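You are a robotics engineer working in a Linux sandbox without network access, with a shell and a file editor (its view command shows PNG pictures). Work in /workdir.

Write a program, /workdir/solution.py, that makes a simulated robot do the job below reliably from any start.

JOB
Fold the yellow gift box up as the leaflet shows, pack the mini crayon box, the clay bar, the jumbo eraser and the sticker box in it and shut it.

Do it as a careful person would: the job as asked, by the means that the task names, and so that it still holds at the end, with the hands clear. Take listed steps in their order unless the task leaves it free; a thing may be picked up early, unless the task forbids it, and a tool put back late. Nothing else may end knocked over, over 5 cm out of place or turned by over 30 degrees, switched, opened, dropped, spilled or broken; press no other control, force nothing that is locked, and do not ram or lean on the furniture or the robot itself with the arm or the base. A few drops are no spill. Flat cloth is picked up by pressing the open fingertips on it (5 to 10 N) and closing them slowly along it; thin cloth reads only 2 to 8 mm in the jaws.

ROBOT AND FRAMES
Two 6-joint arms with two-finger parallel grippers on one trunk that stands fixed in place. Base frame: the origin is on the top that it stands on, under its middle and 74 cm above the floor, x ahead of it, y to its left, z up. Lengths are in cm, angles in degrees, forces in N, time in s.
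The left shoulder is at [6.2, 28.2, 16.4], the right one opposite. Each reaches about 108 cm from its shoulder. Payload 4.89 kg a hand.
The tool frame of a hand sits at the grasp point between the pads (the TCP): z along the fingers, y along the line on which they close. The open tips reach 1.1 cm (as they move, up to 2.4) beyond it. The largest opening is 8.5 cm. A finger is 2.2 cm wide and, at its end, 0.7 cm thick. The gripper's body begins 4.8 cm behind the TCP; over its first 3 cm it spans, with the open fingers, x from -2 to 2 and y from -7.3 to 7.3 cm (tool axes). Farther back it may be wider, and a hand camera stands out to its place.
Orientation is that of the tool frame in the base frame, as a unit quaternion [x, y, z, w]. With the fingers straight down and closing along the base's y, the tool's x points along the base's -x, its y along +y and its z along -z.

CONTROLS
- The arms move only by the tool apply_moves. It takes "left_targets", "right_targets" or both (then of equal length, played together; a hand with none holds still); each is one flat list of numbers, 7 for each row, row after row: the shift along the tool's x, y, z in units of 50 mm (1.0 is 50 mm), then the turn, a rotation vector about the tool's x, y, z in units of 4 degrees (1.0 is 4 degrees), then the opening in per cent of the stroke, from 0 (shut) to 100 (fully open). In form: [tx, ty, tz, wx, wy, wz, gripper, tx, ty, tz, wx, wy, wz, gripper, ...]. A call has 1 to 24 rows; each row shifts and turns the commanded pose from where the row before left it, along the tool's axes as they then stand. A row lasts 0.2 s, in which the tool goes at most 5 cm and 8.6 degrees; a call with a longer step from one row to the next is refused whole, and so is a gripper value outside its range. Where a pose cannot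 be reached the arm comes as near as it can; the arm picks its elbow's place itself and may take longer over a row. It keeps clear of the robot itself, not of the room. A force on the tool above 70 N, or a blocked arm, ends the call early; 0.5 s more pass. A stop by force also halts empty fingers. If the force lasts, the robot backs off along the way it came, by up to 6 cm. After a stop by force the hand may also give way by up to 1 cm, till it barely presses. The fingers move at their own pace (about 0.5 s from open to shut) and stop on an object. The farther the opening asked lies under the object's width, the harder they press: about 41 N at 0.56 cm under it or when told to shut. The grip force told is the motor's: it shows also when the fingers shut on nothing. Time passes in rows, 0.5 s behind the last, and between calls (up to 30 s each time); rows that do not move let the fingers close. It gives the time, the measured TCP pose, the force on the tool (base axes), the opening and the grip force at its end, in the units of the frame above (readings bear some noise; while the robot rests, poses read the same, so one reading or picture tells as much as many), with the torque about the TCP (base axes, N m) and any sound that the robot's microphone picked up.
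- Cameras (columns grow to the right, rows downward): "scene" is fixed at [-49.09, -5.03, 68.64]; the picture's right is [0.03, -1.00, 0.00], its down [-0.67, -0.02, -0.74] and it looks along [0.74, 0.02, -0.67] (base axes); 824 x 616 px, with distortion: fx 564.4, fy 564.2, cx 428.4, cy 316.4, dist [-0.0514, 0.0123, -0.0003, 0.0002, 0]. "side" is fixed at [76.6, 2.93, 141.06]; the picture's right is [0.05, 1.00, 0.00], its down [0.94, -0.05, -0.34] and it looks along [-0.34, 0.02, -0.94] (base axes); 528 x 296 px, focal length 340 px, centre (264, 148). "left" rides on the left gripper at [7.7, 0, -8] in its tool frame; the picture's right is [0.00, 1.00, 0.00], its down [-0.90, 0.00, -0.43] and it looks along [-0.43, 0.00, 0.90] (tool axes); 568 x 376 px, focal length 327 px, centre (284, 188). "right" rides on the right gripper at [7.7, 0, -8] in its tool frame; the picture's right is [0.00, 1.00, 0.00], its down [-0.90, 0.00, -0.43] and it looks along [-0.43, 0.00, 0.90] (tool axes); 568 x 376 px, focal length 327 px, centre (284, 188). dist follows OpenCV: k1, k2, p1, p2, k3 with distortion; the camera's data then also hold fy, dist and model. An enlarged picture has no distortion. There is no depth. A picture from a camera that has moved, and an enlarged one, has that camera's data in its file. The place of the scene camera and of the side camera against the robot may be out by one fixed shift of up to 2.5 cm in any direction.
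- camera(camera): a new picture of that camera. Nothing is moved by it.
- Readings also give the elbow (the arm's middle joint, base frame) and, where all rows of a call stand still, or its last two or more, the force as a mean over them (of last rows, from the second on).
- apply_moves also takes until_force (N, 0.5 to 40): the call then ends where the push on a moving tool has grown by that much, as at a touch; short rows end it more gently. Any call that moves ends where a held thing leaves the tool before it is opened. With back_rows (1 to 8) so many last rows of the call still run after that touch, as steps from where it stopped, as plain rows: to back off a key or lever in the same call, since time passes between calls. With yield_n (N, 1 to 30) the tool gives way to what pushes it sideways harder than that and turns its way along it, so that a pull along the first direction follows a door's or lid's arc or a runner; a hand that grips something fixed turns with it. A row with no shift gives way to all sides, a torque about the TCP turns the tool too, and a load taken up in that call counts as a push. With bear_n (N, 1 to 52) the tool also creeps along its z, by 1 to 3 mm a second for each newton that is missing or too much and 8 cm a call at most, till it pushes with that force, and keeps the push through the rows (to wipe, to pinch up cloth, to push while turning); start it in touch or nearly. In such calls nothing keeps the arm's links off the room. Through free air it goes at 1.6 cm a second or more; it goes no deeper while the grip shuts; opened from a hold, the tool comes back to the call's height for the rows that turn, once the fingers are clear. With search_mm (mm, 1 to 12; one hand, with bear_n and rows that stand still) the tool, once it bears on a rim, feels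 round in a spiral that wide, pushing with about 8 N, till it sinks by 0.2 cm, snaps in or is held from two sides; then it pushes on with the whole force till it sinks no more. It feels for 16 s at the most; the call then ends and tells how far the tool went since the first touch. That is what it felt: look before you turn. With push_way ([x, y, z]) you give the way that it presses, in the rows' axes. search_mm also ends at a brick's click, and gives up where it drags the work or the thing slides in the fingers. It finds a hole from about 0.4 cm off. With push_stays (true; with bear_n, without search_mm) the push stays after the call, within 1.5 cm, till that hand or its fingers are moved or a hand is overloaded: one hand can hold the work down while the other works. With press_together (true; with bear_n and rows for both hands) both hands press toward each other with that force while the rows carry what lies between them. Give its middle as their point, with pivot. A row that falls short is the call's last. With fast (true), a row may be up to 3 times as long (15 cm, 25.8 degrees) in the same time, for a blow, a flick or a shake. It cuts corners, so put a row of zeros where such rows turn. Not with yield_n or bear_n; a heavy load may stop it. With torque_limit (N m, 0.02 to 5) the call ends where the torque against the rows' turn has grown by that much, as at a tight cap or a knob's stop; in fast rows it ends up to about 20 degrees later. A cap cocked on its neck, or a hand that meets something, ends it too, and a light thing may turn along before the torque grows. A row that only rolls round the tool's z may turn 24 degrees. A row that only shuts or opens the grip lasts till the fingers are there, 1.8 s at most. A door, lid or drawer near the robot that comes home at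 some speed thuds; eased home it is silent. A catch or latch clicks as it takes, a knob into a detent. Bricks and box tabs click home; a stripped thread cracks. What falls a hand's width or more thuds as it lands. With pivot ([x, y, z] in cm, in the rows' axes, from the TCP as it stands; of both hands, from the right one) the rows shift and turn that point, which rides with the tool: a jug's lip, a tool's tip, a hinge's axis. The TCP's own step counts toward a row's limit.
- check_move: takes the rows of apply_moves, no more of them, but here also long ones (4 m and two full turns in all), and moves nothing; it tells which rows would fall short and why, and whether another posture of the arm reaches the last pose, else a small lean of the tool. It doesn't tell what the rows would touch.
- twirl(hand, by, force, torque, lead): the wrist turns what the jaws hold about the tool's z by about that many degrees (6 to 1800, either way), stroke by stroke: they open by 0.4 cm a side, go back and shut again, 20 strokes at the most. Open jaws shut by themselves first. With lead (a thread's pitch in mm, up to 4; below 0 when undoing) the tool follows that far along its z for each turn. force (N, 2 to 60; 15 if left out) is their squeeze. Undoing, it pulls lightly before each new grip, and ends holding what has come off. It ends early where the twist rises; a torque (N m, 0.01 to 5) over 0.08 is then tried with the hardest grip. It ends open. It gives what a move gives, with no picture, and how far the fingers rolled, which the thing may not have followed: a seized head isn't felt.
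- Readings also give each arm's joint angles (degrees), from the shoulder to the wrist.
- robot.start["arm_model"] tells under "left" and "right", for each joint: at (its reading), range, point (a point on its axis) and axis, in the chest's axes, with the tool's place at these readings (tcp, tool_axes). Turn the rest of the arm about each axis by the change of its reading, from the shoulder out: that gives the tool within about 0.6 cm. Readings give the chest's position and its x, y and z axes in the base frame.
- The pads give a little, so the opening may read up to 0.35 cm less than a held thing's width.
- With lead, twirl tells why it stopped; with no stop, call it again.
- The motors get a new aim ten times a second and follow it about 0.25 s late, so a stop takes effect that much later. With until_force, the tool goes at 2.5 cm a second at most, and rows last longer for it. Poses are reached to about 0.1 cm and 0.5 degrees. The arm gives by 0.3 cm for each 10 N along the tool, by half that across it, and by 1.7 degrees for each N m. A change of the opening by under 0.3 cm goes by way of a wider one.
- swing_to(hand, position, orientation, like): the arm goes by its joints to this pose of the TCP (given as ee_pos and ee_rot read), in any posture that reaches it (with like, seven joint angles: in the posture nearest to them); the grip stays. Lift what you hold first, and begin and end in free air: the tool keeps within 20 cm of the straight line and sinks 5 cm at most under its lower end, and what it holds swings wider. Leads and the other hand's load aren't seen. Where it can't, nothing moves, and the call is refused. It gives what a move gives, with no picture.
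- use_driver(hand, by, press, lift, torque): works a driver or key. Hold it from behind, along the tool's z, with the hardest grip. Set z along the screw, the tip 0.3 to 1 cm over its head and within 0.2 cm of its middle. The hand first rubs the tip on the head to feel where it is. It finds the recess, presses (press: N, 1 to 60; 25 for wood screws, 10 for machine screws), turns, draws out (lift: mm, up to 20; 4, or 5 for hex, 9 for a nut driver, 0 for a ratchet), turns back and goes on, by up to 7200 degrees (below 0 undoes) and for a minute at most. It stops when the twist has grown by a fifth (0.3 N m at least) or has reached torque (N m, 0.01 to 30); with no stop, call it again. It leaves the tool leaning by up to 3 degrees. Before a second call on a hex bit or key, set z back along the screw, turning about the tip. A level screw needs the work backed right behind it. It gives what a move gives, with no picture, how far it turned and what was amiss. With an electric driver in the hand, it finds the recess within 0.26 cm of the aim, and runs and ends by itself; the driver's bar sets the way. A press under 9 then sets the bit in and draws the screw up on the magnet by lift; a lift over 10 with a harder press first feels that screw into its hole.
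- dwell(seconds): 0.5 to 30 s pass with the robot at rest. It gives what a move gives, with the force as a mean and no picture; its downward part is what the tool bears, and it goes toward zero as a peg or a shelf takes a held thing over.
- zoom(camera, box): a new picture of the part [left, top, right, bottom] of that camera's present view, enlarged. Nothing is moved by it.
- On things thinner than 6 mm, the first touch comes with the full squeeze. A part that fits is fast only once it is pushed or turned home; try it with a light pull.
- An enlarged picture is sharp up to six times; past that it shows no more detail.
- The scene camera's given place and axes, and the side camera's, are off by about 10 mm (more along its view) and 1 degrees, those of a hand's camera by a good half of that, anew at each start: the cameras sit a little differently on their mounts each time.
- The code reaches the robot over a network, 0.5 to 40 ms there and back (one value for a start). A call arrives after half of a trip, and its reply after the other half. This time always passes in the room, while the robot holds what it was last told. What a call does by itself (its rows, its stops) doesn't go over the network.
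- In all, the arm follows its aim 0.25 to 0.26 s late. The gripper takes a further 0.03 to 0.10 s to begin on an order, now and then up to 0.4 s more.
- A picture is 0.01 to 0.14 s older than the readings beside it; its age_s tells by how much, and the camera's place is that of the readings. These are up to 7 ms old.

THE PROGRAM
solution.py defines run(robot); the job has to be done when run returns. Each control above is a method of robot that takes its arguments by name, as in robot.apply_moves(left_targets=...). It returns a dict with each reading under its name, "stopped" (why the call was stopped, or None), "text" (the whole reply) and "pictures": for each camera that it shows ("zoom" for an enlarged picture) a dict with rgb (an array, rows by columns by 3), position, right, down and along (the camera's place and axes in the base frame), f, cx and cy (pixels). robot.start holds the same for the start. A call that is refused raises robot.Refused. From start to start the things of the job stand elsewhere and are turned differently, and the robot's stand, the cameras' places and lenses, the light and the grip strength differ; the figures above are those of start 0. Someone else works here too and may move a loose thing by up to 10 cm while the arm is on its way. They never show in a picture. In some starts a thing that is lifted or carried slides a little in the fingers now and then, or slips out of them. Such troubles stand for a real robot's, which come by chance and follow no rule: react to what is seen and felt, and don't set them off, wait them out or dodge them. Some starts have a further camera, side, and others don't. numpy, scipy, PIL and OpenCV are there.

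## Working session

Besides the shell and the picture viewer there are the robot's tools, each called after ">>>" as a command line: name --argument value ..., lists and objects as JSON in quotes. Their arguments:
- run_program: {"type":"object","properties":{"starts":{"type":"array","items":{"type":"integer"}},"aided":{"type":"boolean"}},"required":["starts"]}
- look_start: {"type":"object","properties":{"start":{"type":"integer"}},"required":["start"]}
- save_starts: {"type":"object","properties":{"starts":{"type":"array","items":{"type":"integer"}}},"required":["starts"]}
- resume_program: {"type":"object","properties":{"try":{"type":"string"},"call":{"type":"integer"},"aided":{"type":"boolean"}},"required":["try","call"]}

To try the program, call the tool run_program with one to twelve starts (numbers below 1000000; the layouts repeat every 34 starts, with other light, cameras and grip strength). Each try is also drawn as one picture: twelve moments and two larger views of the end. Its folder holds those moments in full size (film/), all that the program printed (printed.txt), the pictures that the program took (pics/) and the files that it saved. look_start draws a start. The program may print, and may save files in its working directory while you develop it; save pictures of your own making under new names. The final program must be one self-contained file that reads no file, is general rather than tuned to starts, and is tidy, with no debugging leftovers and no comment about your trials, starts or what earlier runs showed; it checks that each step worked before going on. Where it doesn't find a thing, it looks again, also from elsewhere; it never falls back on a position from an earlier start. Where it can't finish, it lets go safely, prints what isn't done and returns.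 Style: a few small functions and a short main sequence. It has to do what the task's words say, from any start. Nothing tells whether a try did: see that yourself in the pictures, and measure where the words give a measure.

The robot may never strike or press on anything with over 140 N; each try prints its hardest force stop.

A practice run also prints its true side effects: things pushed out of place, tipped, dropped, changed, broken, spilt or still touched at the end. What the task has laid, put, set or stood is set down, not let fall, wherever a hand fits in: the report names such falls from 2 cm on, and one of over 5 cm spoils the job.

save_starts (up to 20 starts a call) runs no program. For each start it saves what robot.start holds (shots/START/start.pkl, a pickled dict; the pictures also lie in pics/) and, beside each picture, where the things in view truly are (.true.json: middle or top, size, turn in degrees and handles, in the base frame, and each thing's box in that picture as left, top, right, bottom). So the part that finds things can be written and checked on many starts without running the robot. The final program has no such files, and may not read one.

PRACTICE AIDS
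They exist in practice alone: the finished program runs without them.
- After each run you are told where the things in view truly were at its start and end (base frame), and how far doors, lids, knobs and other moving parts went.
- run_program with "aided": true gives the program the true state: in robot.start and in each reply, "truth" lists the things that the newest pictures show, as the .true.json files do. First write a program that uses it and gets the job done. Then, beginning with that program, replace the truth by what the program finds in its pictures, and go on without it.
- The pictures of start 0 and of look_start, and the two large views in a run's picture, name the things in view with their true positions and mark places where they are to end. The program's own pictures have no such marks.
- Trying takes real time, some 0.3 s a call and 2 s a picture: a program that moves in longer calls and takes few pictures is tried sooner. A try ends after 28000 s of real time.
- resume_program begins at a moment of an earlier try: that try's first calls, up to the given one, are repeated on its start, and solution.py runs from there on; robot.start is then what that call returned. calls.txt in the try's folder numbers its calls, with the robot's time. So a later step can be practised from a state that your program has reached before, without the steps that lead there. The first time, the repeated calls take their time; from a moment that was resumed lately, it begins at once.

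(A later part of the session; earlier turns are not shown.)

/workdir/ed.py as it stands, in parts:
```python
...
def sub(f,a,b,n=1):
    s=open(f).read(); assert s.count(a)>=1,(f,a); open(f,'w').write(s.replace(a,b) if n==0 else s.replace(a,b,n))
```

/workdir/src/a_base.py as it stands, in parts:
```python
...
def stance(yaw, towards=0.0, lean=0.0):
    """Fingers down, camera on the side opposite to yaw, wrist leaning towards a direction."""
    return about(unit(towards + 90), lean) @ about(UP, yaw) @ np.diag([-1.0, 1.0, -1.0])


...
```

```bash
cd /workdir && cat src/c_moves.py
```

```text
# ---------------------------------------------------------------- making room

PARKING = Frame(33, -28.2, 4)
FOLDING_PLACE = Frame(41, -.5, 12)
PACKING_PLACE = Frame(45, -2, 4)
FINISHING_PLACE = np.array([7, 19, 0])
PIVOT = np.array([-13, 0, 0])
KEEP_AWAY = [(0, 0, 14), (-3.7, 47.6, 30)]  # the camera post and the left arm's foot: x, y, radius


class Rig:
    """Both arms, the eye, and where the box and the tray were last seen."""

    def __init__(self, robot):
        self.left = Arm(robot, 'left', -40, (np.array([44, 30, 22]), stance(-60), 0))
        self.right = Arm(robot, 'right', 30, (np.array([39, -34, 30]), stance(10), 0))
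        self.eye = Eye(self.right)
        self.tray = Frame(41, -7, PARKING.angle)
        self.box = self.tray_home = self.last_look = None

    def keep_above(self, height):
        self.left.headroom = self.right.headroom = height

    def clear_view(self):
        self.right.rise()
        self.left.rest()

    def find_tray(self, height=38, yaws=(15,), learn=False):
        self.clear_view()
        places = [(*self.tray.origin[:2], height, yaw) for yaw in yaws]
        self.tray = self.eye.find(TRAY, self.tray.angle + np.arange(-88, 92, 4), *places, learn=learn)

    def find_box(self, shape, over, aside=0, tilt=20):
        """Find the box anew from above a point of it."""
        self.last_look = (shape, over, aside, tilt)
        self.clear_view()
        place = (*self.box.world([over, aside, 0])[:2], 39, self.box.angle - 90)
        self.box = self.eye.find(shape, self.box.angle + np.arange(-56, 57, 4), place, tilt=tilt)

    def find_by_rim(self, shape):
        self.find_box(shape, 0, -3.5, 17)

    def sees_card(self, *points):
        return self.eye.sees_card(self.box, *points)


def survey(rig):
    rig.left.turn_elbow_up()
    rig.left.rest()
    rig.right.turn_elbow_up()
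    rig.eye.look(*rig.tray.origin[:2], 48, 45, 20)
    rig.eye.balance_on_table()
    rig.find_tray(48, (45,))
    rig.find_tray(yaws=(-125, 15), learn=True)


def slide_tray(rig, goal):
    """Pinch the tray's rim and slide it to a frame. Its own place is where it was first taken."""
    rig.find_tray()
    rig.right.rest()
    arm, tray = rig.left, rig.tray

    def on_rim(frame, above=0.0, opening=0.0):
        return frame.reach([0, 8.3, .65 + above], stance(0), opening)
    arm.approach(on_rim(tray, 1.2, 2.4))
    need(not arm.follow([on_rim(tray, 0, 2.4)], step=.5, until_force=12), 'a finger lands on the tray')
    arm.grip(0)
    arm.check_hold('rim of the tray', .12, .6)
    rig.tray, rig.tray_home = goal, rig.tray_home or tray
    halfway = Frame(*(tray.origin + goal.origin)[:2] / 2, rig.tray_home.angle)
    arm.follow([on_rim(frame, .03) for frame in tray.towards(halfway) + halfway.towards(goal)], step=2, turn=5)
    arm.grip(2.4)
    rig.find_tray()
    need(np.linalg.norm(goal.origin - rig.tray.origin) < 1.5 and abs(goal.angle - rig.tray.angle) < 8,
         'the tray is not where it was put')


def drag_blank(arm, box, way, turn):
    """Drag the flat box with the fingertips, from a point that leaves them room to slip and helps it turn."""
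    distance = np.linalg.norm(way)
    heading = way @ box.axes / distance

    def merit(choice):
        point, length = choice
        x, y, _ = box.world(point)
        crowding = max(radius - np.hypot(max(x - x0, 0), y - y0) for x0, y0, radius in KEEP_AWAY)
        room = min(cv2.pointPolygonTest(np.float32(BLANK.outline), tuple(end[:2]), True)
                   for end in (point, point + heading * length * .55))
        lever = point - [-4, 0, 0]
        return (length - 10 * max(crowding, 0) - 10 * max(1.8 - room, 0) - .1 * np.linalg.norm(lever)
                - .3 * abs(np.cross(lever, heading)[2] - turn / 3))
    point, length = max(((np.array([u, v, .3]), min(length, distance))
                         for u in range(-24, 16) for v in range(-11, 12) for length in (4, 8, 12)), key=merit)
    arm.hold(box, point, stance(-120 - box.angle, -30 - box.angle, 25), 12)
    arm.shift(way / distance * length * 1.25, step=1, bear_n=12, push_way=list(arm.aim[1].T @ -UP))


def turn_blank(arm, box, by):
    """Push the side edge of the inner wall round; the flat box turns about the back wall."""
    side = np.sign(by)

    def at(angle, v, z):
        point = PIVOT + about(UP, angle) @ ([15.3, -side * v, z] - PIVOT)
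        return box.reach(point, stance(angle, angle + 90 * side, 15), 0, (0, .42 * side))
    arm.approach(at(0, 9.7, .9))
    over_table = arm.follow([at(0, 9.7, -.4)], step=.2, until_force=3)
    arm.follow([at(angle, 8.15, -.07 if over_table else -.4) for angle in np.linspace(0, by, int(abs(by) / 2) + 2)])
    arm.follow([at(by, 9, .3)])


def find_blank(rig, near):
    """Look from as far to the left as the camera may go, tilted towards a point."""
    rig.clear_view()
    tilt = np.clip(18 + (near - [30, 3, 0]) @ unit(135), 10, 45)
    return rig.eye.find(BLANK, range(-150, 210, 4), (30, 3, 48, -45), tilt=tilt)


def place_blank(rig):
    """Bring the flat box to where both hands get at all its flaps. It turns at some distance from the tray."""
    rig.keep_above(3)
    box = find_blank(rig, np.array([8, 18, 0]))
    for _ in range(14):
        turn = FOLDING_PLACE.angle - box.angle
        way = FOLDING_PLACE.world(PIVOT) - box.world(PIVOT) + [0, max(.16 * turn, -.08 * turn), 0]
        if abs(turn) <= 4 and np.linalg.norm(way) <= 1.5:
            rig.keep_above(9)
            places = [(*box.world([u, 0, 0])[:2], 42, box.angle + yaw) for u, yaw in ((-8, -140), (-2, -20))]
            rig.box = rig.eye.find(BLANK, [box.angle], *places, learn=True)
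            return
        rig.right.rest()
        if abs(turn) > 4 and np.linalg.norm(way) < 4:
            turn_blank(rig.left, box, np.clip(turn * 1.1, -40, 40))
        else:
            drag_blank(rig.left, box, way, turn)
        box = find_blank(rig, box.world([-6, 0, 0]))
    raise Trouble('the flat box does not come to the folding place')


# ---------------------------------------------------------------- folding

def flap_point(hinge, inward, radius, angle, behind):
    """The point at a radius from the hinge on a flap folded by an angle, somewhat behind the middle of the card."""
    cos, sin, _ = unit(angle)
    return [*hinge, .15] - unit(inward) * (radius * cos + behind * sin) + UP * (radius * sin - behind * cos)


def raise_flap(arm, box, hinge, inward, length, angle, seconds=7, camera_ahead=False):
    """Prise a flat flap up by its edge, get behind it and press it over. It springs back to 0.6 of that angle."""
    push, error = box.axes @ unit(inward), 0.0

    def at(radius, fold, lift=0.0):
        point = flap_point(hinge, inward, radius, fold, .17) + unit(inward) * error + UP * lift
        rotation = stance(inward + 180 * camera_ahead, inward + 180, max(fold - 84, 0) / 6)
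        return box.reach(point, rotation, 0, (1.1 if camera_ahead else -1.1, 0))

    def come_beside_edge():
        arm.follow([at(length + 1.2, 0, .4), at(length + .8, 0, .25)], step=.3)
        arm.follow([at(length + .4, 0, .12)], step=.2)
        arm.allow_for_load()

    def meets_edge(depth):
        arm.follow([at(length - depth, 0, .11)], step=.15)
        return -arm.force() @ push > 5

    def prise(bite):
        arm.follow([at(length - bite, 0, .11)]
                   + [at(length - bite, fold) for fold in (.2, *np.linspace(3, 72, 13))], step=.6)
        held = np.linalg.norm(arm.force()) > 2.2
        arm.follow([at(length + .5, 72), at(length + 1.2, 50), at(length + 1.2, 22)])
        return held
    arm.approach(at(length + 1.2, 0, 1))
    come_beside_edge()
    if meets_edge(.3) or meets_edge(.6):
        error = np.clip((arm.pose()[0] - at(length, 0)[0]) @ push, -.3, .3)
    if not prise(.5):
        come_beside_edge()
        prise(.7)
    arm.follow([at(length, fold, -1.1) for fold in range(26, 78, 10)]
               + [at(length - 1.1, fold) for fold in np.linspace(84, angle, 8)])
    arm.wait(seconds)
    arm.follow([at(length - 1.1, fold) for fold in np.linspace(angle, angle * .4, 5)])
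    arm.rise()


def fold_side(rig, side):
    holder, folder = (rig.left, rig.right)[::-side]
    rig.right.rest()
    holder.hold(rig.box, [0, -2 * side, .3], stance(180, 90, 25) if side < 0 else stance(0, -90, 20), 25)
    raise_flap(folder, rig.box, (-.5, side * 8.65), -90 * side, 4.75, 158)
    rig.find_box(STRIP, -4)
    need(not rig.sees_card([9.5, side * 11.9, .3]), 'the side wall does not stand')


def fold_ear(arm, box, end, side, sweep):
    """Sweep an ear past square. The fingers push low and lean away, so that its side wall stays upright."""
    yaw = 180 if end > 0 else 0

    def at(angle, off=0.0, lift=0.0):
        along, outward = unit(angle) * [end, -side, 0], unit(90 - angle) * [end, side, 0]
        thickness = abs(outward) @ [1.1, .42, 0]
        point = [end * 6.8, side * 8.8, .85 + lift] + along * 3.8 + outward * (.15 + thickness + off)
        return box.reach(point, stance(yaw, np.degrees(np.arctan2(outward[1], outward[0])), 13))
    arm.approach(at(-28, 1.3, .7))
    arm.follow([at(-28, .8)], step=.5)
    arm.follow([at(angle) for angle in np.linspace(-20, sweep, 18)])
    arm.wait(6)
    arm.follow([at(angle) for angle in np.linspace(sweep, sweep * .45, 6)])


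def hold_base(rig):
    rig.right.hold(rig.box, [-4.5, 1, .3], stance(0, -125, 28), 25)


def fold_front_ears(rig):
    """They are left short of square, so that they will spring against the front wall and stay clear of the inner wall."""
    hold_base(rig)
    for side in (1, -1):
        fold_ear(rig.left, rig.box, 1, side, 138)
    rig.find_box(LID, -8)
    need(not rig.sees_card([12.4, 10.1, .3], [12.4, -10.1, .3]), 'a front ear is not folded in')


def raise_front_wall(rig):
    """Pinch the inner wall and carry it on an arc, so that the crease at the base breaks."""
    arm, box = rig.left, rig.box
    if rig.sees_card([10, -7.2, 8.5], [9, -7.3, 7.5]):
        return
    hold_base(rig)
    raise_flap(arm, box, (12, 0), 180, 5.3, 100, seconds=3)

    def at(wall, inner, along=2.7, opening=0.0):
        u, z, _ = [7.15, .15, 0] + unit(wall) * 4.8 + unit(inner) * along
        return box.reach([u, 0, z], stance(-90, 0, 90 - inner), opening)
    arm.travel(at(0, 62, 8, 3.6))
    arm.follow([at(0, 62, opening=3.6)], step=1.5)
    arm.follow([at(0, 62)] * 2)
    arm.check_hold('inner wall', .1, .7)
    arm.follow([at(wall, 62 + wall * .48) for wall in np.linspace(7.5, 90, 12)], step=.6, turn=4)
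    arm.wait(5)
    arm.check_hold('inner wall', .1, 1)
    arm.follow([at(wall, 105) for wall in (80, 70, 60)])
    arm.grip(3.6)
    arm.follow([at(60, 105, 7, 3.6)])
    rig.find_box(LID, -8)


def jaw(box, u, z, lean, opening, finger=-1):
    """Jaws that close along u, left of the middle, with the pad of the rear (-1) or front (1) finger at a point."""
    return box.reach([u, 3.5, z], stance(-90, 0, lean), opening, (0, finger * opening / 2))


# The rear finger's u and z, and the lean. The front finger brings the front wall upright meanwhile.
ROLL = [(11.8, 7.6, 40), (10.6, 7.55, 40), (7.8, 8.1, 40), (5.7, 7.9, 40), (4.4, 6.9, 41), (4, 5.5, 35),
        (3.9, 3.8, 27), (4.4, 2.2, 10), (4.5, 1.4, 3)]


def roll_inner_wall(arm, box):
    """Roll the inner wall over the ears and pinch it against the front wall."""
    arm.travel(jaw(box, 12.5, 11.5, 40, 4.3))
    arm.follow([jaw(box, 12.3, 9, 40, 4.3)], step=.5)
    jammed = arm.follow([jaw(box, *waypoint, 4.3) for waypoint in ROLL], step=.5, turn=3, until_force=40)
    need(not jammed, 'the inner wall jams on an ear')

    def outside(lean, width, z):
        return jaw(box, 7.3 - 3.5 * np.sin(np.radians(lean)), z, lean, width, 1)
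    arm.follow([outside(0, 3.2, 1.2), outside(-12, 3.6, 1.25)], step=.5, turn=4)
    arm.follow([(*outside(-12, 2.8, 1.25)[:2], 0)] * 3)
    for lean, z in ((-8, 1.35), (-4, 1.35), (0, 1.35), (-4, 1.5), (0, 1.6), (-4, 1.7), (0, 1.7), (-4, 1.8), (0, 1.8)):
        arm.follow([(*outside(lean, arm.gap(), z)[:2], 0)] * 2, turn=4)
        if lean == 0 and arm.gap() < 1.2:
            break
    need(.7 < arm.gap() < 1.2, 'the inner wall does not lie against the front wall')


def lock_inner_wall(rig):
    """Bear on the wall top while the jaws squeeze and ease the inner wall, till its tabs click into the base."""
    hold_base(rig)
    roll_inner_wall(rig.left, rig.box)
    rig.right.hold(rig.box, [6.7, -6, 5.3], stance(90, -90, 30), 15)
    for squeezes in range(8):
        rig.left.grip(1.25)
        if 'click' in rig.left.heard + rig.right.heard:
            break
        rig.right.bear(15 + squeezes % 3 * 6)
        rig.left.grip(0)
    else:
        raise Trouble('the tabs of the inner wall do not click in')
    rig.right.bear(30)
    rig.left.grip(2.6)
    rig.find_box(LID, -8)
    need(not rig.sees_card([10.6, 0, .3]), 'the front wall does not stand')


def fold_back_ears(rig):
    rig.right.hold(rig.box, [7, -2, 5.05], stance(90, 0, 20), 25)
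    for side in (-1, 1):
        fold_ear(rig.left, rig.box, -1, side, 150)
    rig.find_box(LID, -1)
    need(not rig.sees_card([-11.6, 9.7, .3], [-11.6, -9.7, .3]), 'a back ear is not folded in')


def side_grip(box, tipped, lean, opening=0.0):
    """The jaws on the left side wall, with the box tipped about its back crease."""
    return box.reach([-7.15, 8.65, .15] + about([0, -1, 0], tipped) @ [7.6, 0, 2], stance(180, 0, lean - tipped), opening)


def take_side_wall(rig, tipped, lean):
    arm, (position, rotation, opening) = rig.left, side_grip(rig.box, tipped, lean, 3.4)
    rig.right.rest()
    arm.rise()
    arm.travel((position - rotation[:, 2] * 9, rotation, opening))
    arm.follow([(position, rotation, opening)], step=2)
    arm.follow([(position, rotation, 0)] * 2)
    arm.check_hold('side wall', .1, .6)


def leave_side_wall(arm):
    arm.grip(3.4)
    arm.shift(arm.aim[1][:, 2] * -9)


def hold_lid(rig, side):
    """Press on the lid with the left (1) or the right (-1) hand."""
    holder = rig.left if side > 0 else rig.right
    holder.hold(rig.box, [-19, 2 * side, .3], stance(-150 * side, 90 * side, 25), 28)


def fold_back_wall(rig):
    """Slide the box to the packing place and tip it up against its lid, which creases the back wall."""
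    take_side_wall(rig, 0, 30)
    arm, way, rig.box = rig.left, rig.box.towards(PACKING_PLACE), PACKING_PLACE
    arm.follow([side_grip(frame, 0, 30) for frame in way], step=2)
    hold_lid(rig, -1)
    arm.follow([side_grip(rig.box, tipped, 30) for tipped in np.linspace(5, 90, 18)])
    arm.wait(6)
    arm.follow([side_grip(rig.box, tipped, 30) for tipped in np.linspace(85, 50, 8)])
    leave_side_wall(arm)
    rig.keep_above(17)
    rig.find_box(LID, -16)
    need(rig.sees_card([-.5, -8, 12]), 'the back wall is not creased')


def look_at_lid(rig):
    rig.last_look = None
    rig.clear_view()
    rig.eye.look(*rig.box.world([-22, 0, 0])[:2], 40, rig.box.angle - 45, 14)


def fold_lid_flap(rig, side):
    rig.right.rest()
    hold_lid(rig, -side)
    raise_flap(rig.left if side > 0 else rig.right, rig.box, (-19, 8.2 * side), -90 * side, 3.9, 160)
    look_at_lid(rig)
    need(not rig.sees_card([-20, 10.6 * side, .3]), 'the flap does not stand')


def fold_tuck(rig):
    """The tuck stays short of square, for its spring holds the lid shut."""
    rig.right.hold(rig.box, [-16.5, -2.5, .3], stance(30, -60, 25), 30)
    raise_flap(rig.left, rig.box, (-25.2, 3.5), 0, 3.9, 108, camera_ahead=True)
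    look_at_lid(rig)
    need(not rig.sees_card([-28.5, 0, .3]), 'the tuck does not stand')


def tip_back(rig):
    """Set the box down on its base, unless it has sunk back by itself and its lid stands up."""
    look_at_lid(rig)
    if not rig.sees_card([-18, 10.8, .3]):
        take_side_wall(rig, 39, 39)
        rig.left.follow([side_grip(rig.box, tipped, 30 + tipped * 9 / 39) for tipped in np.linspace(39, 0, 8)])
        leave_side_wall(rig.left)
    rig.find_by_rim(RIM)
```

```bash
cd /workdir && cat src/d_pack.py
```

```text
# ---------------------------------------------------------------- packing

def find_good(rig, good, *frames):
    """Look for one of the goods over each of these frames, from several sides because the wrappers gleam."""
    for aside in ([0, 0, 0], [6, 0, 0], [0, 6, 0], [0, -6, 0], [-4, 3, 0]):
        for frame in frames:
            rig.eye.look(*(frame.origin + aside)[:2], 34, 0, 14)
            found = rig.eye.spot(good)
            if found:
                return found
    raise Trouble(f'the {good.name} is not to be seen')


def lies_inside(good, frame, box):
    """Whether it lies clear of where the flaps of the lid come down."""
    corners = box.local(frame.world(np.c_[oblong(good.length, good.width), np.zeros(4)]))[:, :2]
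    return (corners > [-7.3, -7.6]).all() and (corners < [5.8, 7.6]).all()


def carry(arm, good, frame, box):
    """Take one of the goods by its long sides and set it down in the box."""
    frame = Frame(*frame.origin[:2], wrap(frame.angle, box.angle, 180))
    grasp, rotation, _ = frame.reach([0, 0, .95], stance(0, 0, 15), good.width)
    arm.approach((grasp + UP * 3, rotation, good.width + 2.2))
    need(not arm.shift(UP * -3, step=1, until_force=6), f'a finger lands beside the {good.name} on something')
    arm.grip(good.width - .7)
    arm.check_hold(good.name, good.width - .6, good.width + .6)
    goal, rotation, _ = box.reach([*good.place, .85], stance(0, 0, 15), good.width)
    try:
        arm.shift(UP * 5.8, step=2)
        arm.travel((goal + UP * 5.9, rotation, good.width - .7))
    finally:
        if arm.gap() > good.width - .5:
            arm.shift(UP * -6.4, step=.5, until_force=3)
        arm.grip(good.width + 1)


def pack(rig, good):
    carry(rig.right, good, find_good(rig, good, rig.tray, rig.box, rig.tray_home), rig.box)
    rig.find_by_rim(RIM)
    frame = rig.eye.spot(good) or find_good(rig, good, rig.box, rig.tray)
    need(lies_inside(good, frame, rig.box), f'the {good.name} does not lie in its place')


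# ---------------------------------------------------------------- shutting

def lid_point(wall, lid, along, behind=.15):
    """The point (u, z) at a distance along the lid, for given folds of the back wall and the lid."""
    return (flap_point((-7.15, 0), 0, 4.85, wall, 0) + flap_point((0, 0), 0, along, wall + lid, behind) - UP * .15)[::2]


def swing_lid(arm, box):
    """Bring the lid over with the rear finger while the front finger steers the tuck in behind the front wall."""
    span = 3.5

    def at(point, lean, opening):
        return jaw(box, *point, lean, opening)

    def behind_edge(angle):
        bend = (angle - 32) / 11.6
        return lid_point(angle - bend, bend, 13.2) + [-.3, -1.6]

    def on_tuck(lid, tuck):
        ahead, below, _ = about(UP, tuck) @ [2.3, -.15, 0] + [0, .15, 0]
        back = np.sqrt(span ** 2 - below ** 2)
        return at(lid_point(90, lid, 13.2 + ahead - back), np.degrees(np.arctan2(below, back)) - 90 + lid, span)
    arm.rise()
    arm.travel(at(behind_edge(32) + [-2, 9], -15, 0))
    arm.follow([at(behind_edge(32) + [-2, 0], -15, 0)], step=3)
    arm.follow([at(behind_edge(angle), -3 - angle * .3, 0) for angle in np.linspace(32, 90, 9)]
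               + [at(lid_point(90, lid, 11.3, .4), -35, 0) for lid in (12, 24, 36, 46)])
    arm.follow([at(lid_point(90, 54, 11.3), -36, opening) for opening in np.linspace(0, span, 7)])
    arm.follow([on_tuck(lid, tuck) for lid, tuck in (
        (54, 45), (54, 60), (55, 75), (56, 90), (58, 103), (62, 110), (70, 110), (73, 107), (76, 103))], step=.6, turn=4)
    arm.follow([at(lid_point(90, lid, 10.3), lean, span) for lid, lean in ((77, 10), (82, -10), (90, -10))], step=.6, turn=4)


def shut(rig):
    """Shut the lid, then sight across it from behind to see that it stays down."""
    rig.right.hold(rig.box, [6.4, -5.5, 5.05], about([1, 0, 0], 15) @ stance(170, 0, 22), 18, spot=(-1.1, 0))
    swing_lid(rig.left, rig.box)
    rig.left.wait(8)
    rig.find_by_rim(SHUT)
    rig.eye.look(*rig.box.world([-14, -8, 0])[:2], 24, rig.box.angle + 15, -28)
    need(not rig.sees_card([7.3, 0, 6.2]), 'the lid does not stay shut')


def push_aside(rig):
    """Push the shut box back with open fingers till the tray's own place is free."""
    box, home = rig.box, rig.tray_home
    way = FINISHING_PLACE - box.origin
    stops = [box.origin + way * part for part in np.linspace(0, 1, 20)]
    stop = next((stop for stop in stops[10:] if np.linalg.norm(stop - home.origin) > 26), stops[-1])
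    heading = np.degrees(np.arctan2(-way[1], -way[0]))

    def at(frame, u):
        return frame.reach([u, 0, 2], stance(0, 0, 15), 7.5, (1.1, 0))
    rig.right.rest()
    rig.left.approach(at(box, 9))
    rig.left.follow([at(box, 7.4), at(Frame(*stops[4][:2], heading), 7.4), at(Frame(*stop[:2], heading), 7.4),
                     at(Frame(*stop[:2], heading), 12)], step=1.5)
    rig.clear_view()
    rig.eye.look(*home.origin[:2], 38, 15, 20)
    need(not rig.eye.sees_card(home, *np.c_[oblong(16, 13), np.zeros(4)]), 'the box is in the way of the tray')


def return_tray(rig):
    slide_tray(rig, rig.tray_home)


# ---------------------------------------------------------------- the job

STEPS = [('find the tray', survey),
         ('slide the tray aside', partial(slide_tray, goal=PARKING)),
         ('lay out the flat box', place_blank),
         ('raise the right side wall', partial(fold_side, side=-1)),
         ('raise the left side wall', partial(fold_side, side=1)),
         ('fold in the front ears', fold_front_ears),
         ('raise the front wall', raise_front_wall),
         ('lock the inner wall', lock_inner_wall),
         ('fold in the back ears', fold_back_ears),
         ('crease the back wall', fold_back_wall),
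         ('fold the right flap of the lid', partial(fold_lid_flap, side=-1)),
         ('fold the left flap of the lid', partial(fold_lid_flap, side=1)),
         ('fold the tuck', fold_tuck),
         ('tip the box back', tip_back),
         *[(f'pack the {good.name}', partial(pack, good=good)) for good in GOODS],
         ('shut the lid', shut),
         ('push the box aside', push_aside),
         ('slide the tray back', return_tray)]


def attempt(rig, step, errors):
    """Do a step. If it fails, let go, find the box anew and try again. Tells whether it worked."""
    for _ in range(4):
        try:
            step(rig)
            return True
        except errors as error:
            print(f'Trouble: {error}.')
        for arm in (rig.left, rig.right):
            with suppress(*errors):
                arm.let_go()
        if rig.last_look:
            with suppress(*errors):
                rig.find_box(*rig.last_look)
    return False


def run(robot):
    rig, errors = Rig(robot), (Trouble, robot.Refused)
    for index, (_, step) in enumerate(STEPS):
        if not attempt(rig, step, errors):
            print('Not done: ' + ', '.join(name for name, _ in STEPS[index:]) + '.')
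            break
    else:
        print('The box is folded, packed and shut.')
    for arm in (rig.left, rig.right):
        with suppress(*errors):
            arm.rest()
```

```bash
cd /workdir && cat dry.py; echo ------; cat dev.py; echo -----; cat mk.sh res.sh sm.sh lg.sh ed.py; echo ----; cat lf3.py; echo ---; cat t_q1.py
```

```text
"""kinematic dry run: python dry.py [layouts]"""
import sys,numpy as np
from util import load
import kin
from scipy.spatial.transform import Rotation as Rot
from scipy.spatial import cKDTree
import os
SRC=open('solution.py').read().split('# ======== DEV')[0]
if 'OLD' in os.environ: assert os.environ['OLD'] in SRC; SRC=SRC.replace(os.environ['OLD'],os.environ['NEW'])
exec(SRC)
def boxpts(x,y,z,p=1.1):
    g=[np.linspace(a,b,max(2,int(abs(b-a)/p)+1)) for a,b in (x,y,z)]; return np.stack(np.meshgrid(*g),-1).reshape(-1,3)
def hand(op):
    L=tip_length(op); P=[]
    for b in np.arange(0,13,.8):
        w=np.interp(b,[0,3.8,5,8,10,13],[op/2+.45,op/2+1.3,op/2+2.4,5+op/4,6.3+op/8,5]); t=np.interp(b,[0,4,6,13],[1.1,1.1,1.9,2])
        P+= [[x,y,L-b] for x in (-t,0,t) for y in (-w,-w/2,w/2,w)]
    for b in np.arange(9.5,21,1.2): P+=[[4.4*np.cos(a),4.4*np.sin(a),2.4-b] for a in np.arange(0,6.28,.4)]
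    return np.vstack([P,boxpts((7,11.4),(-2.2,2.2),(-5.6,-10.6)),boxpts((4,7),(-1,1),(-9,-11)),boxpts((-3.5,-6.4),(-2,2),(-9.3,-14.1))])
HC={}
def links(P):
    b,sh,e0,e1,w1,w2,w3,fl,tcp=P; o=(sh-b)/13.8; out=[]
    for a,c,r in ((b-[0,0,16],b,6.5),(b,b+15.8*o,6),(sh,e0,5),(e0+2*o,e1,5.8),(e1,w1,4),(w1,w2+2*o,4.3),(w2-(w3-w2)*.3,w3,4.2),(w3-(fl-w3)*.4,fl,4.2)):
        n=int(np.linalg.norm(c-a)/2)+2; out.append(np.c_[np.linspace(a,c,n),np.full(n,r)])
    return out
class Fake:
    Refused=KeyError
    def __init__(s,d): s.start=d; s.r=dict(d,text='',stopped=None); s.stat={}; s.step=''; s.geo={}; [s.geom(h) for h in ('left','right')]
    def geom(s,h):
        p=np.array(s.r[h+'_ee_pos']); R=Rot.from_quat(s.r[h+'_ee_rot']).as_matrix(); q=kin.ik(h,p,R); op=round(s.r[h+'_finger_gap'])
        if q is None: s.note('UNREACH '+h,1); return None
        if op not in HC: HC[op]=hand(op)
        s.geo[h]=(p+HC[op]@R.T,links(kin.fk(h,q)[2])); return q
    def note(s,k,v,low=False):
        d=s.stat.setdefault(s.step,{}); d[k]=(min if low else max)(d.get(k,v),v)
    def apply_moves(s,**k):
        h='left' if 'left_targets' in k else 'right'; o='right' if h=='left' else 'left'; s.r=dict(s.r,stopped=None); s.note('rows',0); 
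        for row in np.reshape(k[h+'_targets'],(-1,7)):
            R=Rot.from_quat(s.r[h+'_ee_rot']); p=s.r[h+'_ee_pos']+R.apply(row[:3]*5); R=R*Rot.from_rotvec(row[3:6]*4,degrees=True)
            s.r.update({h+'_ee_pos':p,h+'_ee_rot':R.as_quat(),h+'_finger_gap':row[6]*.085}); q=s.geom(h); s.stat[s.step]['rows']+=1
            if q is None: continue
            H,Lk=s.geo[h]; A=np.vstack([np.c_[H,np.zeros(len(H))],*Lk[2:]]); Ho,Lo=s.geo[o]; B=np.vstack([np.c_[Ho,np.zeros(len(Ho))],*Lo])
            s.note(h[0]+'q1',q[0]); s.note('q6',abs(q[5])); s.note('q3',q[2]); s.note('q3lo',q[2],1)
            s.note('pole',(np.hypot(A[:,0],A[:,1])-A[:,3]-np.where(A[:,2]<9,5.5,2.5)).min(),1); s.note('smax',(A[:,0]*.743-A[:,1]*.669+A[:,3]).max())
            from scipy.spatial.distance import cdist
            if np.linalg.norm(p-s.r[o+'_ee_pos'])<60:
                M=cdist(A[:,:3],B[:,:3])-A[:,3:]-B[:,3]; i,j=np.unravel_index(M.argmin(),M.shape)
                if M.min()<s.stat[s.step].get('arms',99) and RIG[0].box: WH[s.step]=(h,RIG[0].box.local(p).round(0),RIG[0].box.local(A[i,:3]).round(0),A[i,3],B[j,3])
                s.note('arms',M.min(),1)
            O=np.vstack(Lk[:3]+Lk[4:5]); s.note('self',(cdist(H,O[:,:3])-O[:,3]).min(),1)
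            if 'until_force' in k and p[2]+R.apply([0,0,2.39])[2]<FLOOR[0]: s.r['stopped']='x'; break
        return s.r
    def dwell(s,**k): return s.r
    def camera(s,**k): return {'pictures':{'right':None}}
FLOOR=[.45];WH={};RIG=[0]
def need(*a): pass
View=lambda *a:None
Eye.balance_on_table=lambda s:None
def dry(n,steps=None):
    d,T=load(n); t=T.get('blue goods tray'); g=[T[k.name] for k in GOODS if k.name in T]
    c=t['centre'] if t else np.mean([k['centre'] for k in g],0); yaw=(t or g[0])['yaw']; b=T['yellow gift box']
    W=dict(tray=Frame(c[0],c[1],wrap(yaw,4,180)),box=Frame(*b['centre'][:2],b['yaw']-90)); f=Fake(d); rig=RIG[0]=Rig(f)
    def find(s,shape,angles,*places,tilt=20,learn=False):
        for p in places: s.look(*p,tilt)
        return (rig.tray if rig.tray_home else W['tray']) if shape is TRAY else rig.box or W['box']
    Eye.find=find; Eye.sees_card=lambda *a:False; Arm.turn_elbow_up=lambda s:None
    Eye.spot=lambda s,g:Frame(*PARKING.world([4.5*(-1)**GOODS.index(g),3.8*(-1)**(GOODS.index(g)//2),0])[:2],4)
    def drag(arm,box,way,turn,_=drag_blank0):
        _(arm,box,way,turn); W['box']=Frame(*(box.origin+way*min(1,12/np.linalg.norm(way)))[:2],box.angle)
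    def turn(arm,box,by,_=turn_blank0):
        _(arm,box,by); a=box.angle+by/1.1; W['box']=Frame(*(box.world(PIVOT)-about(UP,a)@PIVOT)[:2],a)
    globals().update(drag_blank=drag,turn_blank=turn); rig.left.heard='click'
    _h=Arm.hold
    for name,st in STEPS:
        if steps and not any(k in name for k in steps):
            if name=='lay out the flat box': rig.box=FOLDING_PLACE
            if name=='crease the back wall': rig.box=PACKING_PLACE
            continue
        f.step=name; st(rig)
    return f.stat,W
drag_blank0,turn_blank0=drag_blank,turn_blank
_hold=Arm.hold
def hold(s,fr,pt,*a,**k):
    FLOOR[0]=pt[2]+.1; _hold(s,fr,pt,*a,**k); FLOOR[0]=.45
    if pt[2]<1 and RIG[0].box:
        Wl=np.vstack([boxpts((-12.2,6.8),(v,v),(0,5),.5) for v in (-8.65,8.65)] if pt[0]>-10 else [boxpts((-24.4,-14),(-8.2,-8.2),(0,4),.5),[[-7.15,0,0]]+boxpts((0,14.3),(-8.65,8.65),(0,5),1)@about([0,-1,0],41).T])
        s.robot.note('wall',cKDTree(Wl).query(fr.local(s.robot.geo[s.name][0]))[0].min(),1)
Arm.hold=hold
show=lambda d:' '.join(f'{k} {v:.0f}' if k not in('arms','pole','wall','rq1') else f'{k} {v:.1f}' for k,v in sorted(d.items()))
if len(sys.argv)<2:
    for k,d in dry(0,os.environ.get('ST','').split(',') if 'ST' in os.environ else None)[0].items(): print(f'{k[:22]:22}',show(d),*(WH[k] if d.get('arms',9)<2.5 else ()))
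else:
    from multiprocessing import Pool
    def one(n):
        S,W=dry(n,['tray','flat box','push']); o={}
        for k,d in S.items():
            if k=='find the tray': d={a:b for a,b in d.items() if a not in('smax','rq1')}
            for a,v in d.items(): o[a]=(min if a in('q3lo','pole','arms','self') else max)(o.get(a,v),v)
        return f"{n} tray {W['tray'].pose.round(0)} "+show(o)
    print('\n'.join(Pool(6).map(one,range(34))))
------


# ======== DEV ========
import sys, traceback, json, time
T0=time.time()
np.set_printoptions(precision=2, suppress=True, linewidth=200)
SH={'left side':'Ls','right side':'Rs','left front ear':'Lfe','right front ear':'Rfe','left back ear':'Lbe','right back ear':'Rbe','front wall':'F','wall top':'T','inner wall':'I','back wall':'B','lid':'Lid','left lid wing':'Lw','right lid wing':'Rw','lid flap':'Tk'}
LOG=open('log.txt','w'); MV=open('moves.txt','w')
def log(*a): print(*a,file=LOG,flush=True)
RIG=[]; TRUTH={}; CALL=[0]; VERB=[False]
class Spy:
    def __init__(s,r): s.r=r; s.start=r.start; s.Refused=r.Refused
    def __getattr__(s,n):
        def f(**k):
            r=getattr(s.r,n)(**k); CALL[0]+=1
            if n=='camera':
                TRUTH.clear(); TRUTH.update({t['name']:t for t in r.get('truth',[])})
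            else:
                h='left' if 'left_targets' in k else 'right'
                odd=[l[:170] for l in r['text'].split('\n') if any(w in l for w in ('heard','out of reach','stopped in')) and 'as much as was asked' not in l]
                if odd: log('  !!',CALL[0],f"t{r['time']:.0f}",odd)
                if n=='dwell' and k['seconds']>1: log('  dwell',CALL[0],r['left_ft_force'],r['right_ft_force'])
                if n=='apply_moves':
                    R_=Rotation.from_quat(r[h+'_ee_rot']).as_matrix(); b=RIG[0].box if RIG else None; tp=np.array(r[h+'_ee_pos'])+R_[:,2]*tip_length(r[h+'_finger_gap']); F=np.array(r[h+'_ft_force'])
                    print(CALL[0],f"t{r['time']:.0f}",h[0],len(k[h+'_targets'])//7,'tip',b.local(tp) if b else tp,'F',(F@b.axes if b else F).round(1),'gap',r[h+'_finger_gap'],r['stopped'] or '',file=MV,flush=True)
                if VERB[0] and n=='apply_moves': log('    mv',CALL[0],h,len(k[h+'_targets'])//7,r[h+'_ee_pos'],r[h+'_ft_force'],r[h+'_finger_gap'])
            return r
        return f
def angles(): return ' '.join(f"{SH.get(k[16:],k[16:])}={v['now']:.0f}" for k,v in sorted(TRUTH.items()) if 'now' in v and abs(v['now'])>1.5)
def err(shape,fr):
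    isbox=getattr(shape,'colour',0) is yellow
    t=TRUTH.get({'tray':'blue goods tray'}.get(shape.name,shape.name)) or (TRUTH.get('yellow gift box') if isbox else None)
    if not t or fr is None: return ''
    a=t['yaw']-(0 if shape.name=='tray' else 90); c=np.array(t['centre'])
    if isbox and t.get('tilt',0)>10: c=c+unit(a)*7.15*(1-np.cos(np.radians(t['tilt'])))
    return f"err {(fr.origin-c*[1,1,0])@fr.axes[:,:2]} {wrap(fr.angle-a,0,180):.1f}"
_find=Eye.find
def find_(s,shape,*a,**k):
    f=_find(s,shape,*a,**k); log(' find',CALL[0],shape.name,f.pose,err(shape,f),angles(),s.error*[1,1,1,1,1,1,100] if k.get('learn') else ''); return f
Eye.find=find_
_spot=Eye.spot
def spot_(s,good):
    f=_spot(s,good); log(' spot',CALL[0],good.name,f and f.pose,err(good,f)); return f
Eye.spot=spot_
def traced(n):
    g=globals()[n]
    def f(*a,**k):
        log(n,'@',CALL[0],f'{time.time()-T0:.0f}s'); r=g(*a,**k)
        if isinstance(r,(float,bool,np.bool_)): log('  ->',round(float(r),2))
        return r
    globals()[n]=f
for n in 'drag_blank turn_blank raise_flap fold_ear roll_inner_wall take_side_wall swing_lid'.split(): traced(n)
_sees=Eye.sees_card
def sees_(s,fr,*pts):
    c=s.view.colours(fr.world([pts]),s.error); log(' sees',yellow(c)[0],'HIDDEN' if (c.max(-1)<25).any() else '',angles()); return _sees(s,fr,*pts)
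Eye.sees_card=sees_
def peek(rig,tag='',cams=('scene','right','left')):
    T={}
    for c in cams: rig.right.robot.camera(camera=c); T.update(TRUTH)
    TRUTH.update(T); t=T.get('yellow gift box',{}); log('##',tag,t.get('centre'),t.get('yaw',90)-90,t.get('tilt'),angles())
def state(rig):
    p=lambda f:f and f.pose.round(2).tolist()
    return dict(box=p(rig.box),tray=p(rig.tray),home=p(rig.tray_home),error=rig.eye.error.round(4).tolist(),bal=rig.eye.balance.round(3).tolist(),room=rig.left.headroom,heard=rig.left.heard+rig.right.heard)
def restore(rig,st):
    f=lambda p:p and Frame(*p)
    rig.box,rig.tray,rig.tray_home=f(st['box']),f(st['tray']),f(st['home']); rig.eye.error=np.array(st['error']); rig.eye.balance=np.array(st.get('bal',[1,1,1])); rig.keep_above(st['room']); rig.left.heard=st['heard']
    for a in (rig.left,rig.right):
        if a.gap()<.3: a.aim=(*a.aim[:2],0)
STF=open('states.txt','w'); RESUME={}; STOP=[None]
def wrapstep(name,step):
    def f(rig):
        RIG[:]=[rig]
        if RESUME: CALL[0]=RESUME['call']; restore(rig,RESUME); RESUME.clear()
        if name==STOP[0]: raise SystemExit
        log('*',name,'@',CALL[0],f'{time.time()-T0:.0f}s'); print('*',name,file=MV); print(json.dumps(dict(state(rig),step=name,call=CALL[0])),file=STF,flush=True)
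        try: step(rig)
        except Exception:
            log('FAIL',[f'{f.name}:{f.lineno}' for f in traceback.extract_tb(sys.exc_info()[2]) if f.name!='f'],repr(sys.exc_info()[1])); peek(rig,'fail'); raise
    return f
_run=run
def run(robot):
    try:
        if 'trial' in globals():
            rig=Rig(Spy(robot)); RIG[:]=[rig]; trial(rig); raise SystemExit
        names=[n for n,_ in STEPS]
        STEPS[:]=[(n,wrapstep(n,f)) for n,f in STEPS][names.index(RESUME['step']) if RESUME else 0:]
        _run(Spy(robot))
    except SystemExit: print('partial trial ended')
-----
#!/bin/bash
# mk.sh        -> final program ; mk.sh dev [tail.py] -> with logging
cd /workdir; cat src/a_base.py src/b_vision.py src/c_moves.py src/d_pack.py > solution.py
[ "$1" = dev ] && cat dev.py $2 >> solution.py
python -c "import ast;ast.parse(open('solution.py').read())"
#!/bin/bash
# res.sh RUN_startS 'step name' ['stop step'] : build a dev program that resumes at that step; prints the call number
cd /workdir; L=$(grep -h "\"step\": \"$2" runs/$1*/states.txt | head -1)
echo "RESUME.update(json.loads('''$L'''))" > tr.py; [ -n "$3" ] && echo "STOP[0]='$3'" >> tr.py
[ -n "$4" ] && cat $4 >> tr.py
./mk.sh dev tr.py; ls -d runs/$1*; echo $L | grep -o '"call.*'
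#!/bin/bash
# very short summary of a run number: steps with real time, failures, odd replies
for d in runs/$1_start*; do echo "=== $d"; grep -e FAIL -e '##' -e '!!' $d/log.txt | cut -c1-230; echo "drags $(grep -c drag_blank $d/log.txt) turns $(grep -c turn_blank $d/log.txt) spots $(grep -c ' spot ' $d/log.txt)"; grep -A3 'shut box' $d/log.txt | head -2| cut -c1-200; 
python - $d <<'P'
import sys,re,numpy as np
step='';best={}
for l in open(sys.argv[1]+'/moves.txt'):
    if l[0]=='*': step=l[2:].strip(); continue
    m=re.search(r'F \[(.*?)\]',l); f=np.linalg.norm([float(x) for x in m.group(1).split()])
    if f>36: print('  force',round(f),step,l[:90].strip())
P
done
#!/bin/bash
# compact logs of a run number
for d in runs/$1_start*; do echo "=== $d"; grep -v -e dwell -e '^ *File' -e '\^\^' -e '~~' -e 'raise_flap\|fold_ear\|^  ->' $d/log.txt | cut -c1-${2:-150} | tail -${3:-12}; done
A,B,C,D='src/a_base.py','src/b_vision.py','src/c_moves.py','src/d_pack.py'
def sub(f,a,b,n=1):
    s=open(f).read(); assert s.count(a)>=1,(f,a); open(f,'w').write(s.replace(a,b) if n==0 else s.replace(a,b,n))
----
import sys
src=open('lf.py').read().split("out={};ims=[]")[0].replace("print(r.x.round(1),r.fun.round(1))","")
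exec(src)
out=pickle.load(open('lf.pkl','rb'))[0]
def fit(p,x0,wide=1):
    rgb=cv2.GaussianBlur(p['rgb'],(0,0),max(.5,p['f']/700))
    def sc(x):
        q=project(p,board(x,A,B,W,H,L)).astype(np.float32); f=feat(cv2.remap(rgb,q[...,0]-.5,q[...,1]-.5,cv2.INTER_LINEAR).astype(float)); return -(f*T).sum()/(np.linalg.norm(f)+1e-6)
    c=sorted((sc(np.add(x0,d)),*np.add(x0,d)) for d in [(x,y,a) for x in range(-4*wide,3,2) for y in range(-4*wide,3,2) for a in range(-6*wide,7,3)])[:2]
    b=min((minimize(sc,k[1:],method='Nelder-Mead',options=dict(xatol=.02,fatol=1e-4,initial_simplex=np.array(k[1:])+np.r_[np.zeros((1,3)),np.diag([1,1,3])])) for k in c),key=lambda o:o.fun)
    return b.x,-b.fun
def centre(x): return board(x,.5,.5,W,H,L)
if __name__=='__main__':
  for d in sys.argv[1:]:
    s=int(d.split('start')[1])%34; x=out[s]; x0=None; row=[]
    fs=sorted(glob.glob(d+'/pics/*_zoom.png'))
    for f in fs:
        x,c=fit(loadpic(f),x,1 if len(fs)>3 else 3); x0=x if x0 is None else x0
        row.append(f'{np.linalg.norm(centre(x)-centre(x0)):.1f}/{x[2]-x0[2]:.0f}'+('?' if c<.5 else ''))
    print(d,' '.join(row))
---

def trial(rig):
    a=rig.right; R=a.robot
    rig.left.turn_elbow_up(); rig.left.travel((np.array([66,45,34]),stance(0),0)); a.turn_elbow_up()
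    def go(q):
        a.travel((np.array([6,-42,25])+about(UP,q)@[52,13.4,0],stance(q),0))
    def shot():
        p=R.start['pictures']['side']; d=np.array([-12,-18,10])-p['position']; z=d@p['along']
        u,v=p['cx']+p['f']*(d@p['right'])/z,p['cy']+p['f']*(d@p['down'])/z; h=p['f']*40/z; H,W=p['rgb'].shape[:2]
        R.zoom(camera='side',box=[int(max(0,u-h)),int(max(0,v-h)),int(min(W,u+h)),int(min(H,v+h))])
    go(-20); shot()
    for q in (20,30,35,40,45,50,55,60,65,70):
        go(q); j=a.reply['right_joint angles'][0]; go(-20); shot(); log(q,j)
```

```bash
cd /workdir && python - <<'E'
from ed import *
sub(C,"[-4.5, 1, .3], stance(0, -125, 28)","[-5, 2, .3], stance(-40, -130, 33)")
sub(C,"[-16.5, -2.5, .3], stance(30, -60, 25)","[-16.5, -3, .3], stance(110, -60, 28)")
E
./mk.sh; nproc
for N in "[7, -5, 5.05], stance(60, -30, 35)" "[7, -5, 5.05], stance(90, 0, 35)" "[7, -5, 5.05], stance(80, -10, 40)" "[7, -3, 5.05], stance(90, 0, 40)" "[7, -4, 5.05], stance(70, -20, 42)" "[7, -2, 5.05], stance(90, 0, 45)"; do (echo "$N: $(ST='back ears' OLD='[7, -2, 5.05], stance(90, 0, 20)' NEW="$N" python dry.py)") & done; wait
```

```text
2
[7, -5, 5.05], stance(60, -30, 35): fold in the back ears  arms 1.8 lq1 55 pole 7.3 q3 144 q3lo 81 q6 100 rows 145 rq1 21.4 self 8 smax 75 left [ -9. -13.  11.] [ -6. -19.  39.] 4.2 4.0
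[7, -2, 5.05], stance(90, 0, 45): fold in the back ears  arms -2.9 lq1 55 pole 7.3 q3 144 q3lo 64 q6 100 rows 154 rq1 26.3 self 8 smax 75 left [ -9. -13.  11.] [ -6. -19.  39.] 4.2 4.0
[7, -3, 5.05], stance(90, 0, 40): fold in the back ears  arms -2.3 lq1 55 pole 7.3 q3 144 q3lo 69 q6 100 rows 153 rq1 25.9 self 8 smax 75 left [ -9. -13.  11.] [ -6. -19.  39.] 4.2 4.0
[7, -5, 5.05], stance(80, -10, 40): fold in the back ears  arms -0.0 lq1 55 pole 7.3 q3 144 q3lo 75 q6 100 rows 151 rq1 22.1 self 8 smax 75 left [ -9. -13.  11.] [ -6. -19.  39.] 4.2 4.0
[7, -4, 5.05], stance(70, -20, 42): fold in the back ears  arms 0.9 lq1 55 pole 7.3 q3 144 q3lo 77 q6 100 rows 149 rq1 21.4 self 8 smax 75 left [ -9. -13.  11.] [ -6. -19.  39.] 4.2 4.0
[7, -5, 5.05], stance(90, 0, 35): fold in the back ears  arms -1.4 lq1 55 pole 7.3 q3 144 q3lo 76 q6 100 rows 153 rq1 24.7 self 8 smax 75 left [ -9. -13.  11.] [ -6. -19.  39.] 4.2 4.0
```

```bash
cd /workdir && for N in "[7, -6, 5.05], stance(90, -90, 30)" "[7, -5, 5.05], stance(90, -60, 35)" "[7, -5, 5.05], stance(90, -45, 35)" "[7, -5, 5.05], stance(90, -45, 42)" "[7, -6, 5.05], stance(90, -75, 40)" "[7, -5, 5.05], stance(90, -30, 40)"; do (echo "$N: $(ST='back ears' OLD='[7, -2, 5.05], stance(90, 0, 20)' NEW="$N" python dry.py)") & done; wait; grep -n -A8 'def fold_back_ears' src_067/c_moves.py
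```

```text
[7, -5, 5.05], stance(90, -45, 42): fold in the back ears  arms 3.8 lq1 55 pole 7.3 q3 144 q3lo 81 q6 100 rows 155 rq1 21.4 self 8 smax 76
[7, -5, 5.05], stance(90, -30, 40): fold in the back ears  arms 2.0 lq1 55 pole 7.3 q3 144 q3lo 81 q6 100 rows 155 rq1 21.4 self 8 smax 75 left [ -9. -13.  11.] [ -6. -19.  39.] 4.2 4.0
[7, -5, 5.05], stance(90, -60, 35): fold in the back ears  arms -0.8 lq1 55 pole 7.3 q3 144 q3lo 81 q6 100 rows 155 rq1 21.4 self 8 smax 75 left [ -6. -10.  13.] [ -4. -14.  32.] 4.2 4.2
[7, -5, 5.05], stance(90, -45, 35): fold in the back ears  arms 1.1 lq1 55 pole 7.3 q3 144 q3lo 81 q6 100 rows 155 rq1 21.4 self 8 smax 75 left [-4. -7. 14.] [ -2. -10.  33.] 4.2 4.2
[7, -6, 5.05], stance(90, -75, 40): fold in the back ears  arms -3.0 lq1 55 pole 7.3 q3 144 q3lo 81 q6 100 rows 155 rq1 21.4 self 8 smax 75 left [ -9. -13.   4.] [ -6. -18.  29.] 4.2 4.2
[7, -6, 5.05], stance(90, -90, 30): fold in the back ears  arms -7.5 lq1 55 pole 7.3 q3 144 q3lo 81 q6 100 rows 155 rq1 21.4 self 8 smax 75 left [ -9. -13.   4.] [ -6. -18.  28.] 4.2 4.2
294:def fold_back_ears(rig):
295-    rig.right.rest()
296-    rig.left.hold(rig.box, [7.25, 0, 5.05], stance(180, 0, 20), 25)
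297-    for side in (-1, 1):
298-        fold_ear(rig.right, rig.box, -1, side, 150)
299-    rig.find_box(LID, -1, 38)
300-    need(not rig.sees_card([-11.6, 9.7, .3], [-11.6, -9.7, .3]), 'a back ear is not folded in')
301-
302-
```

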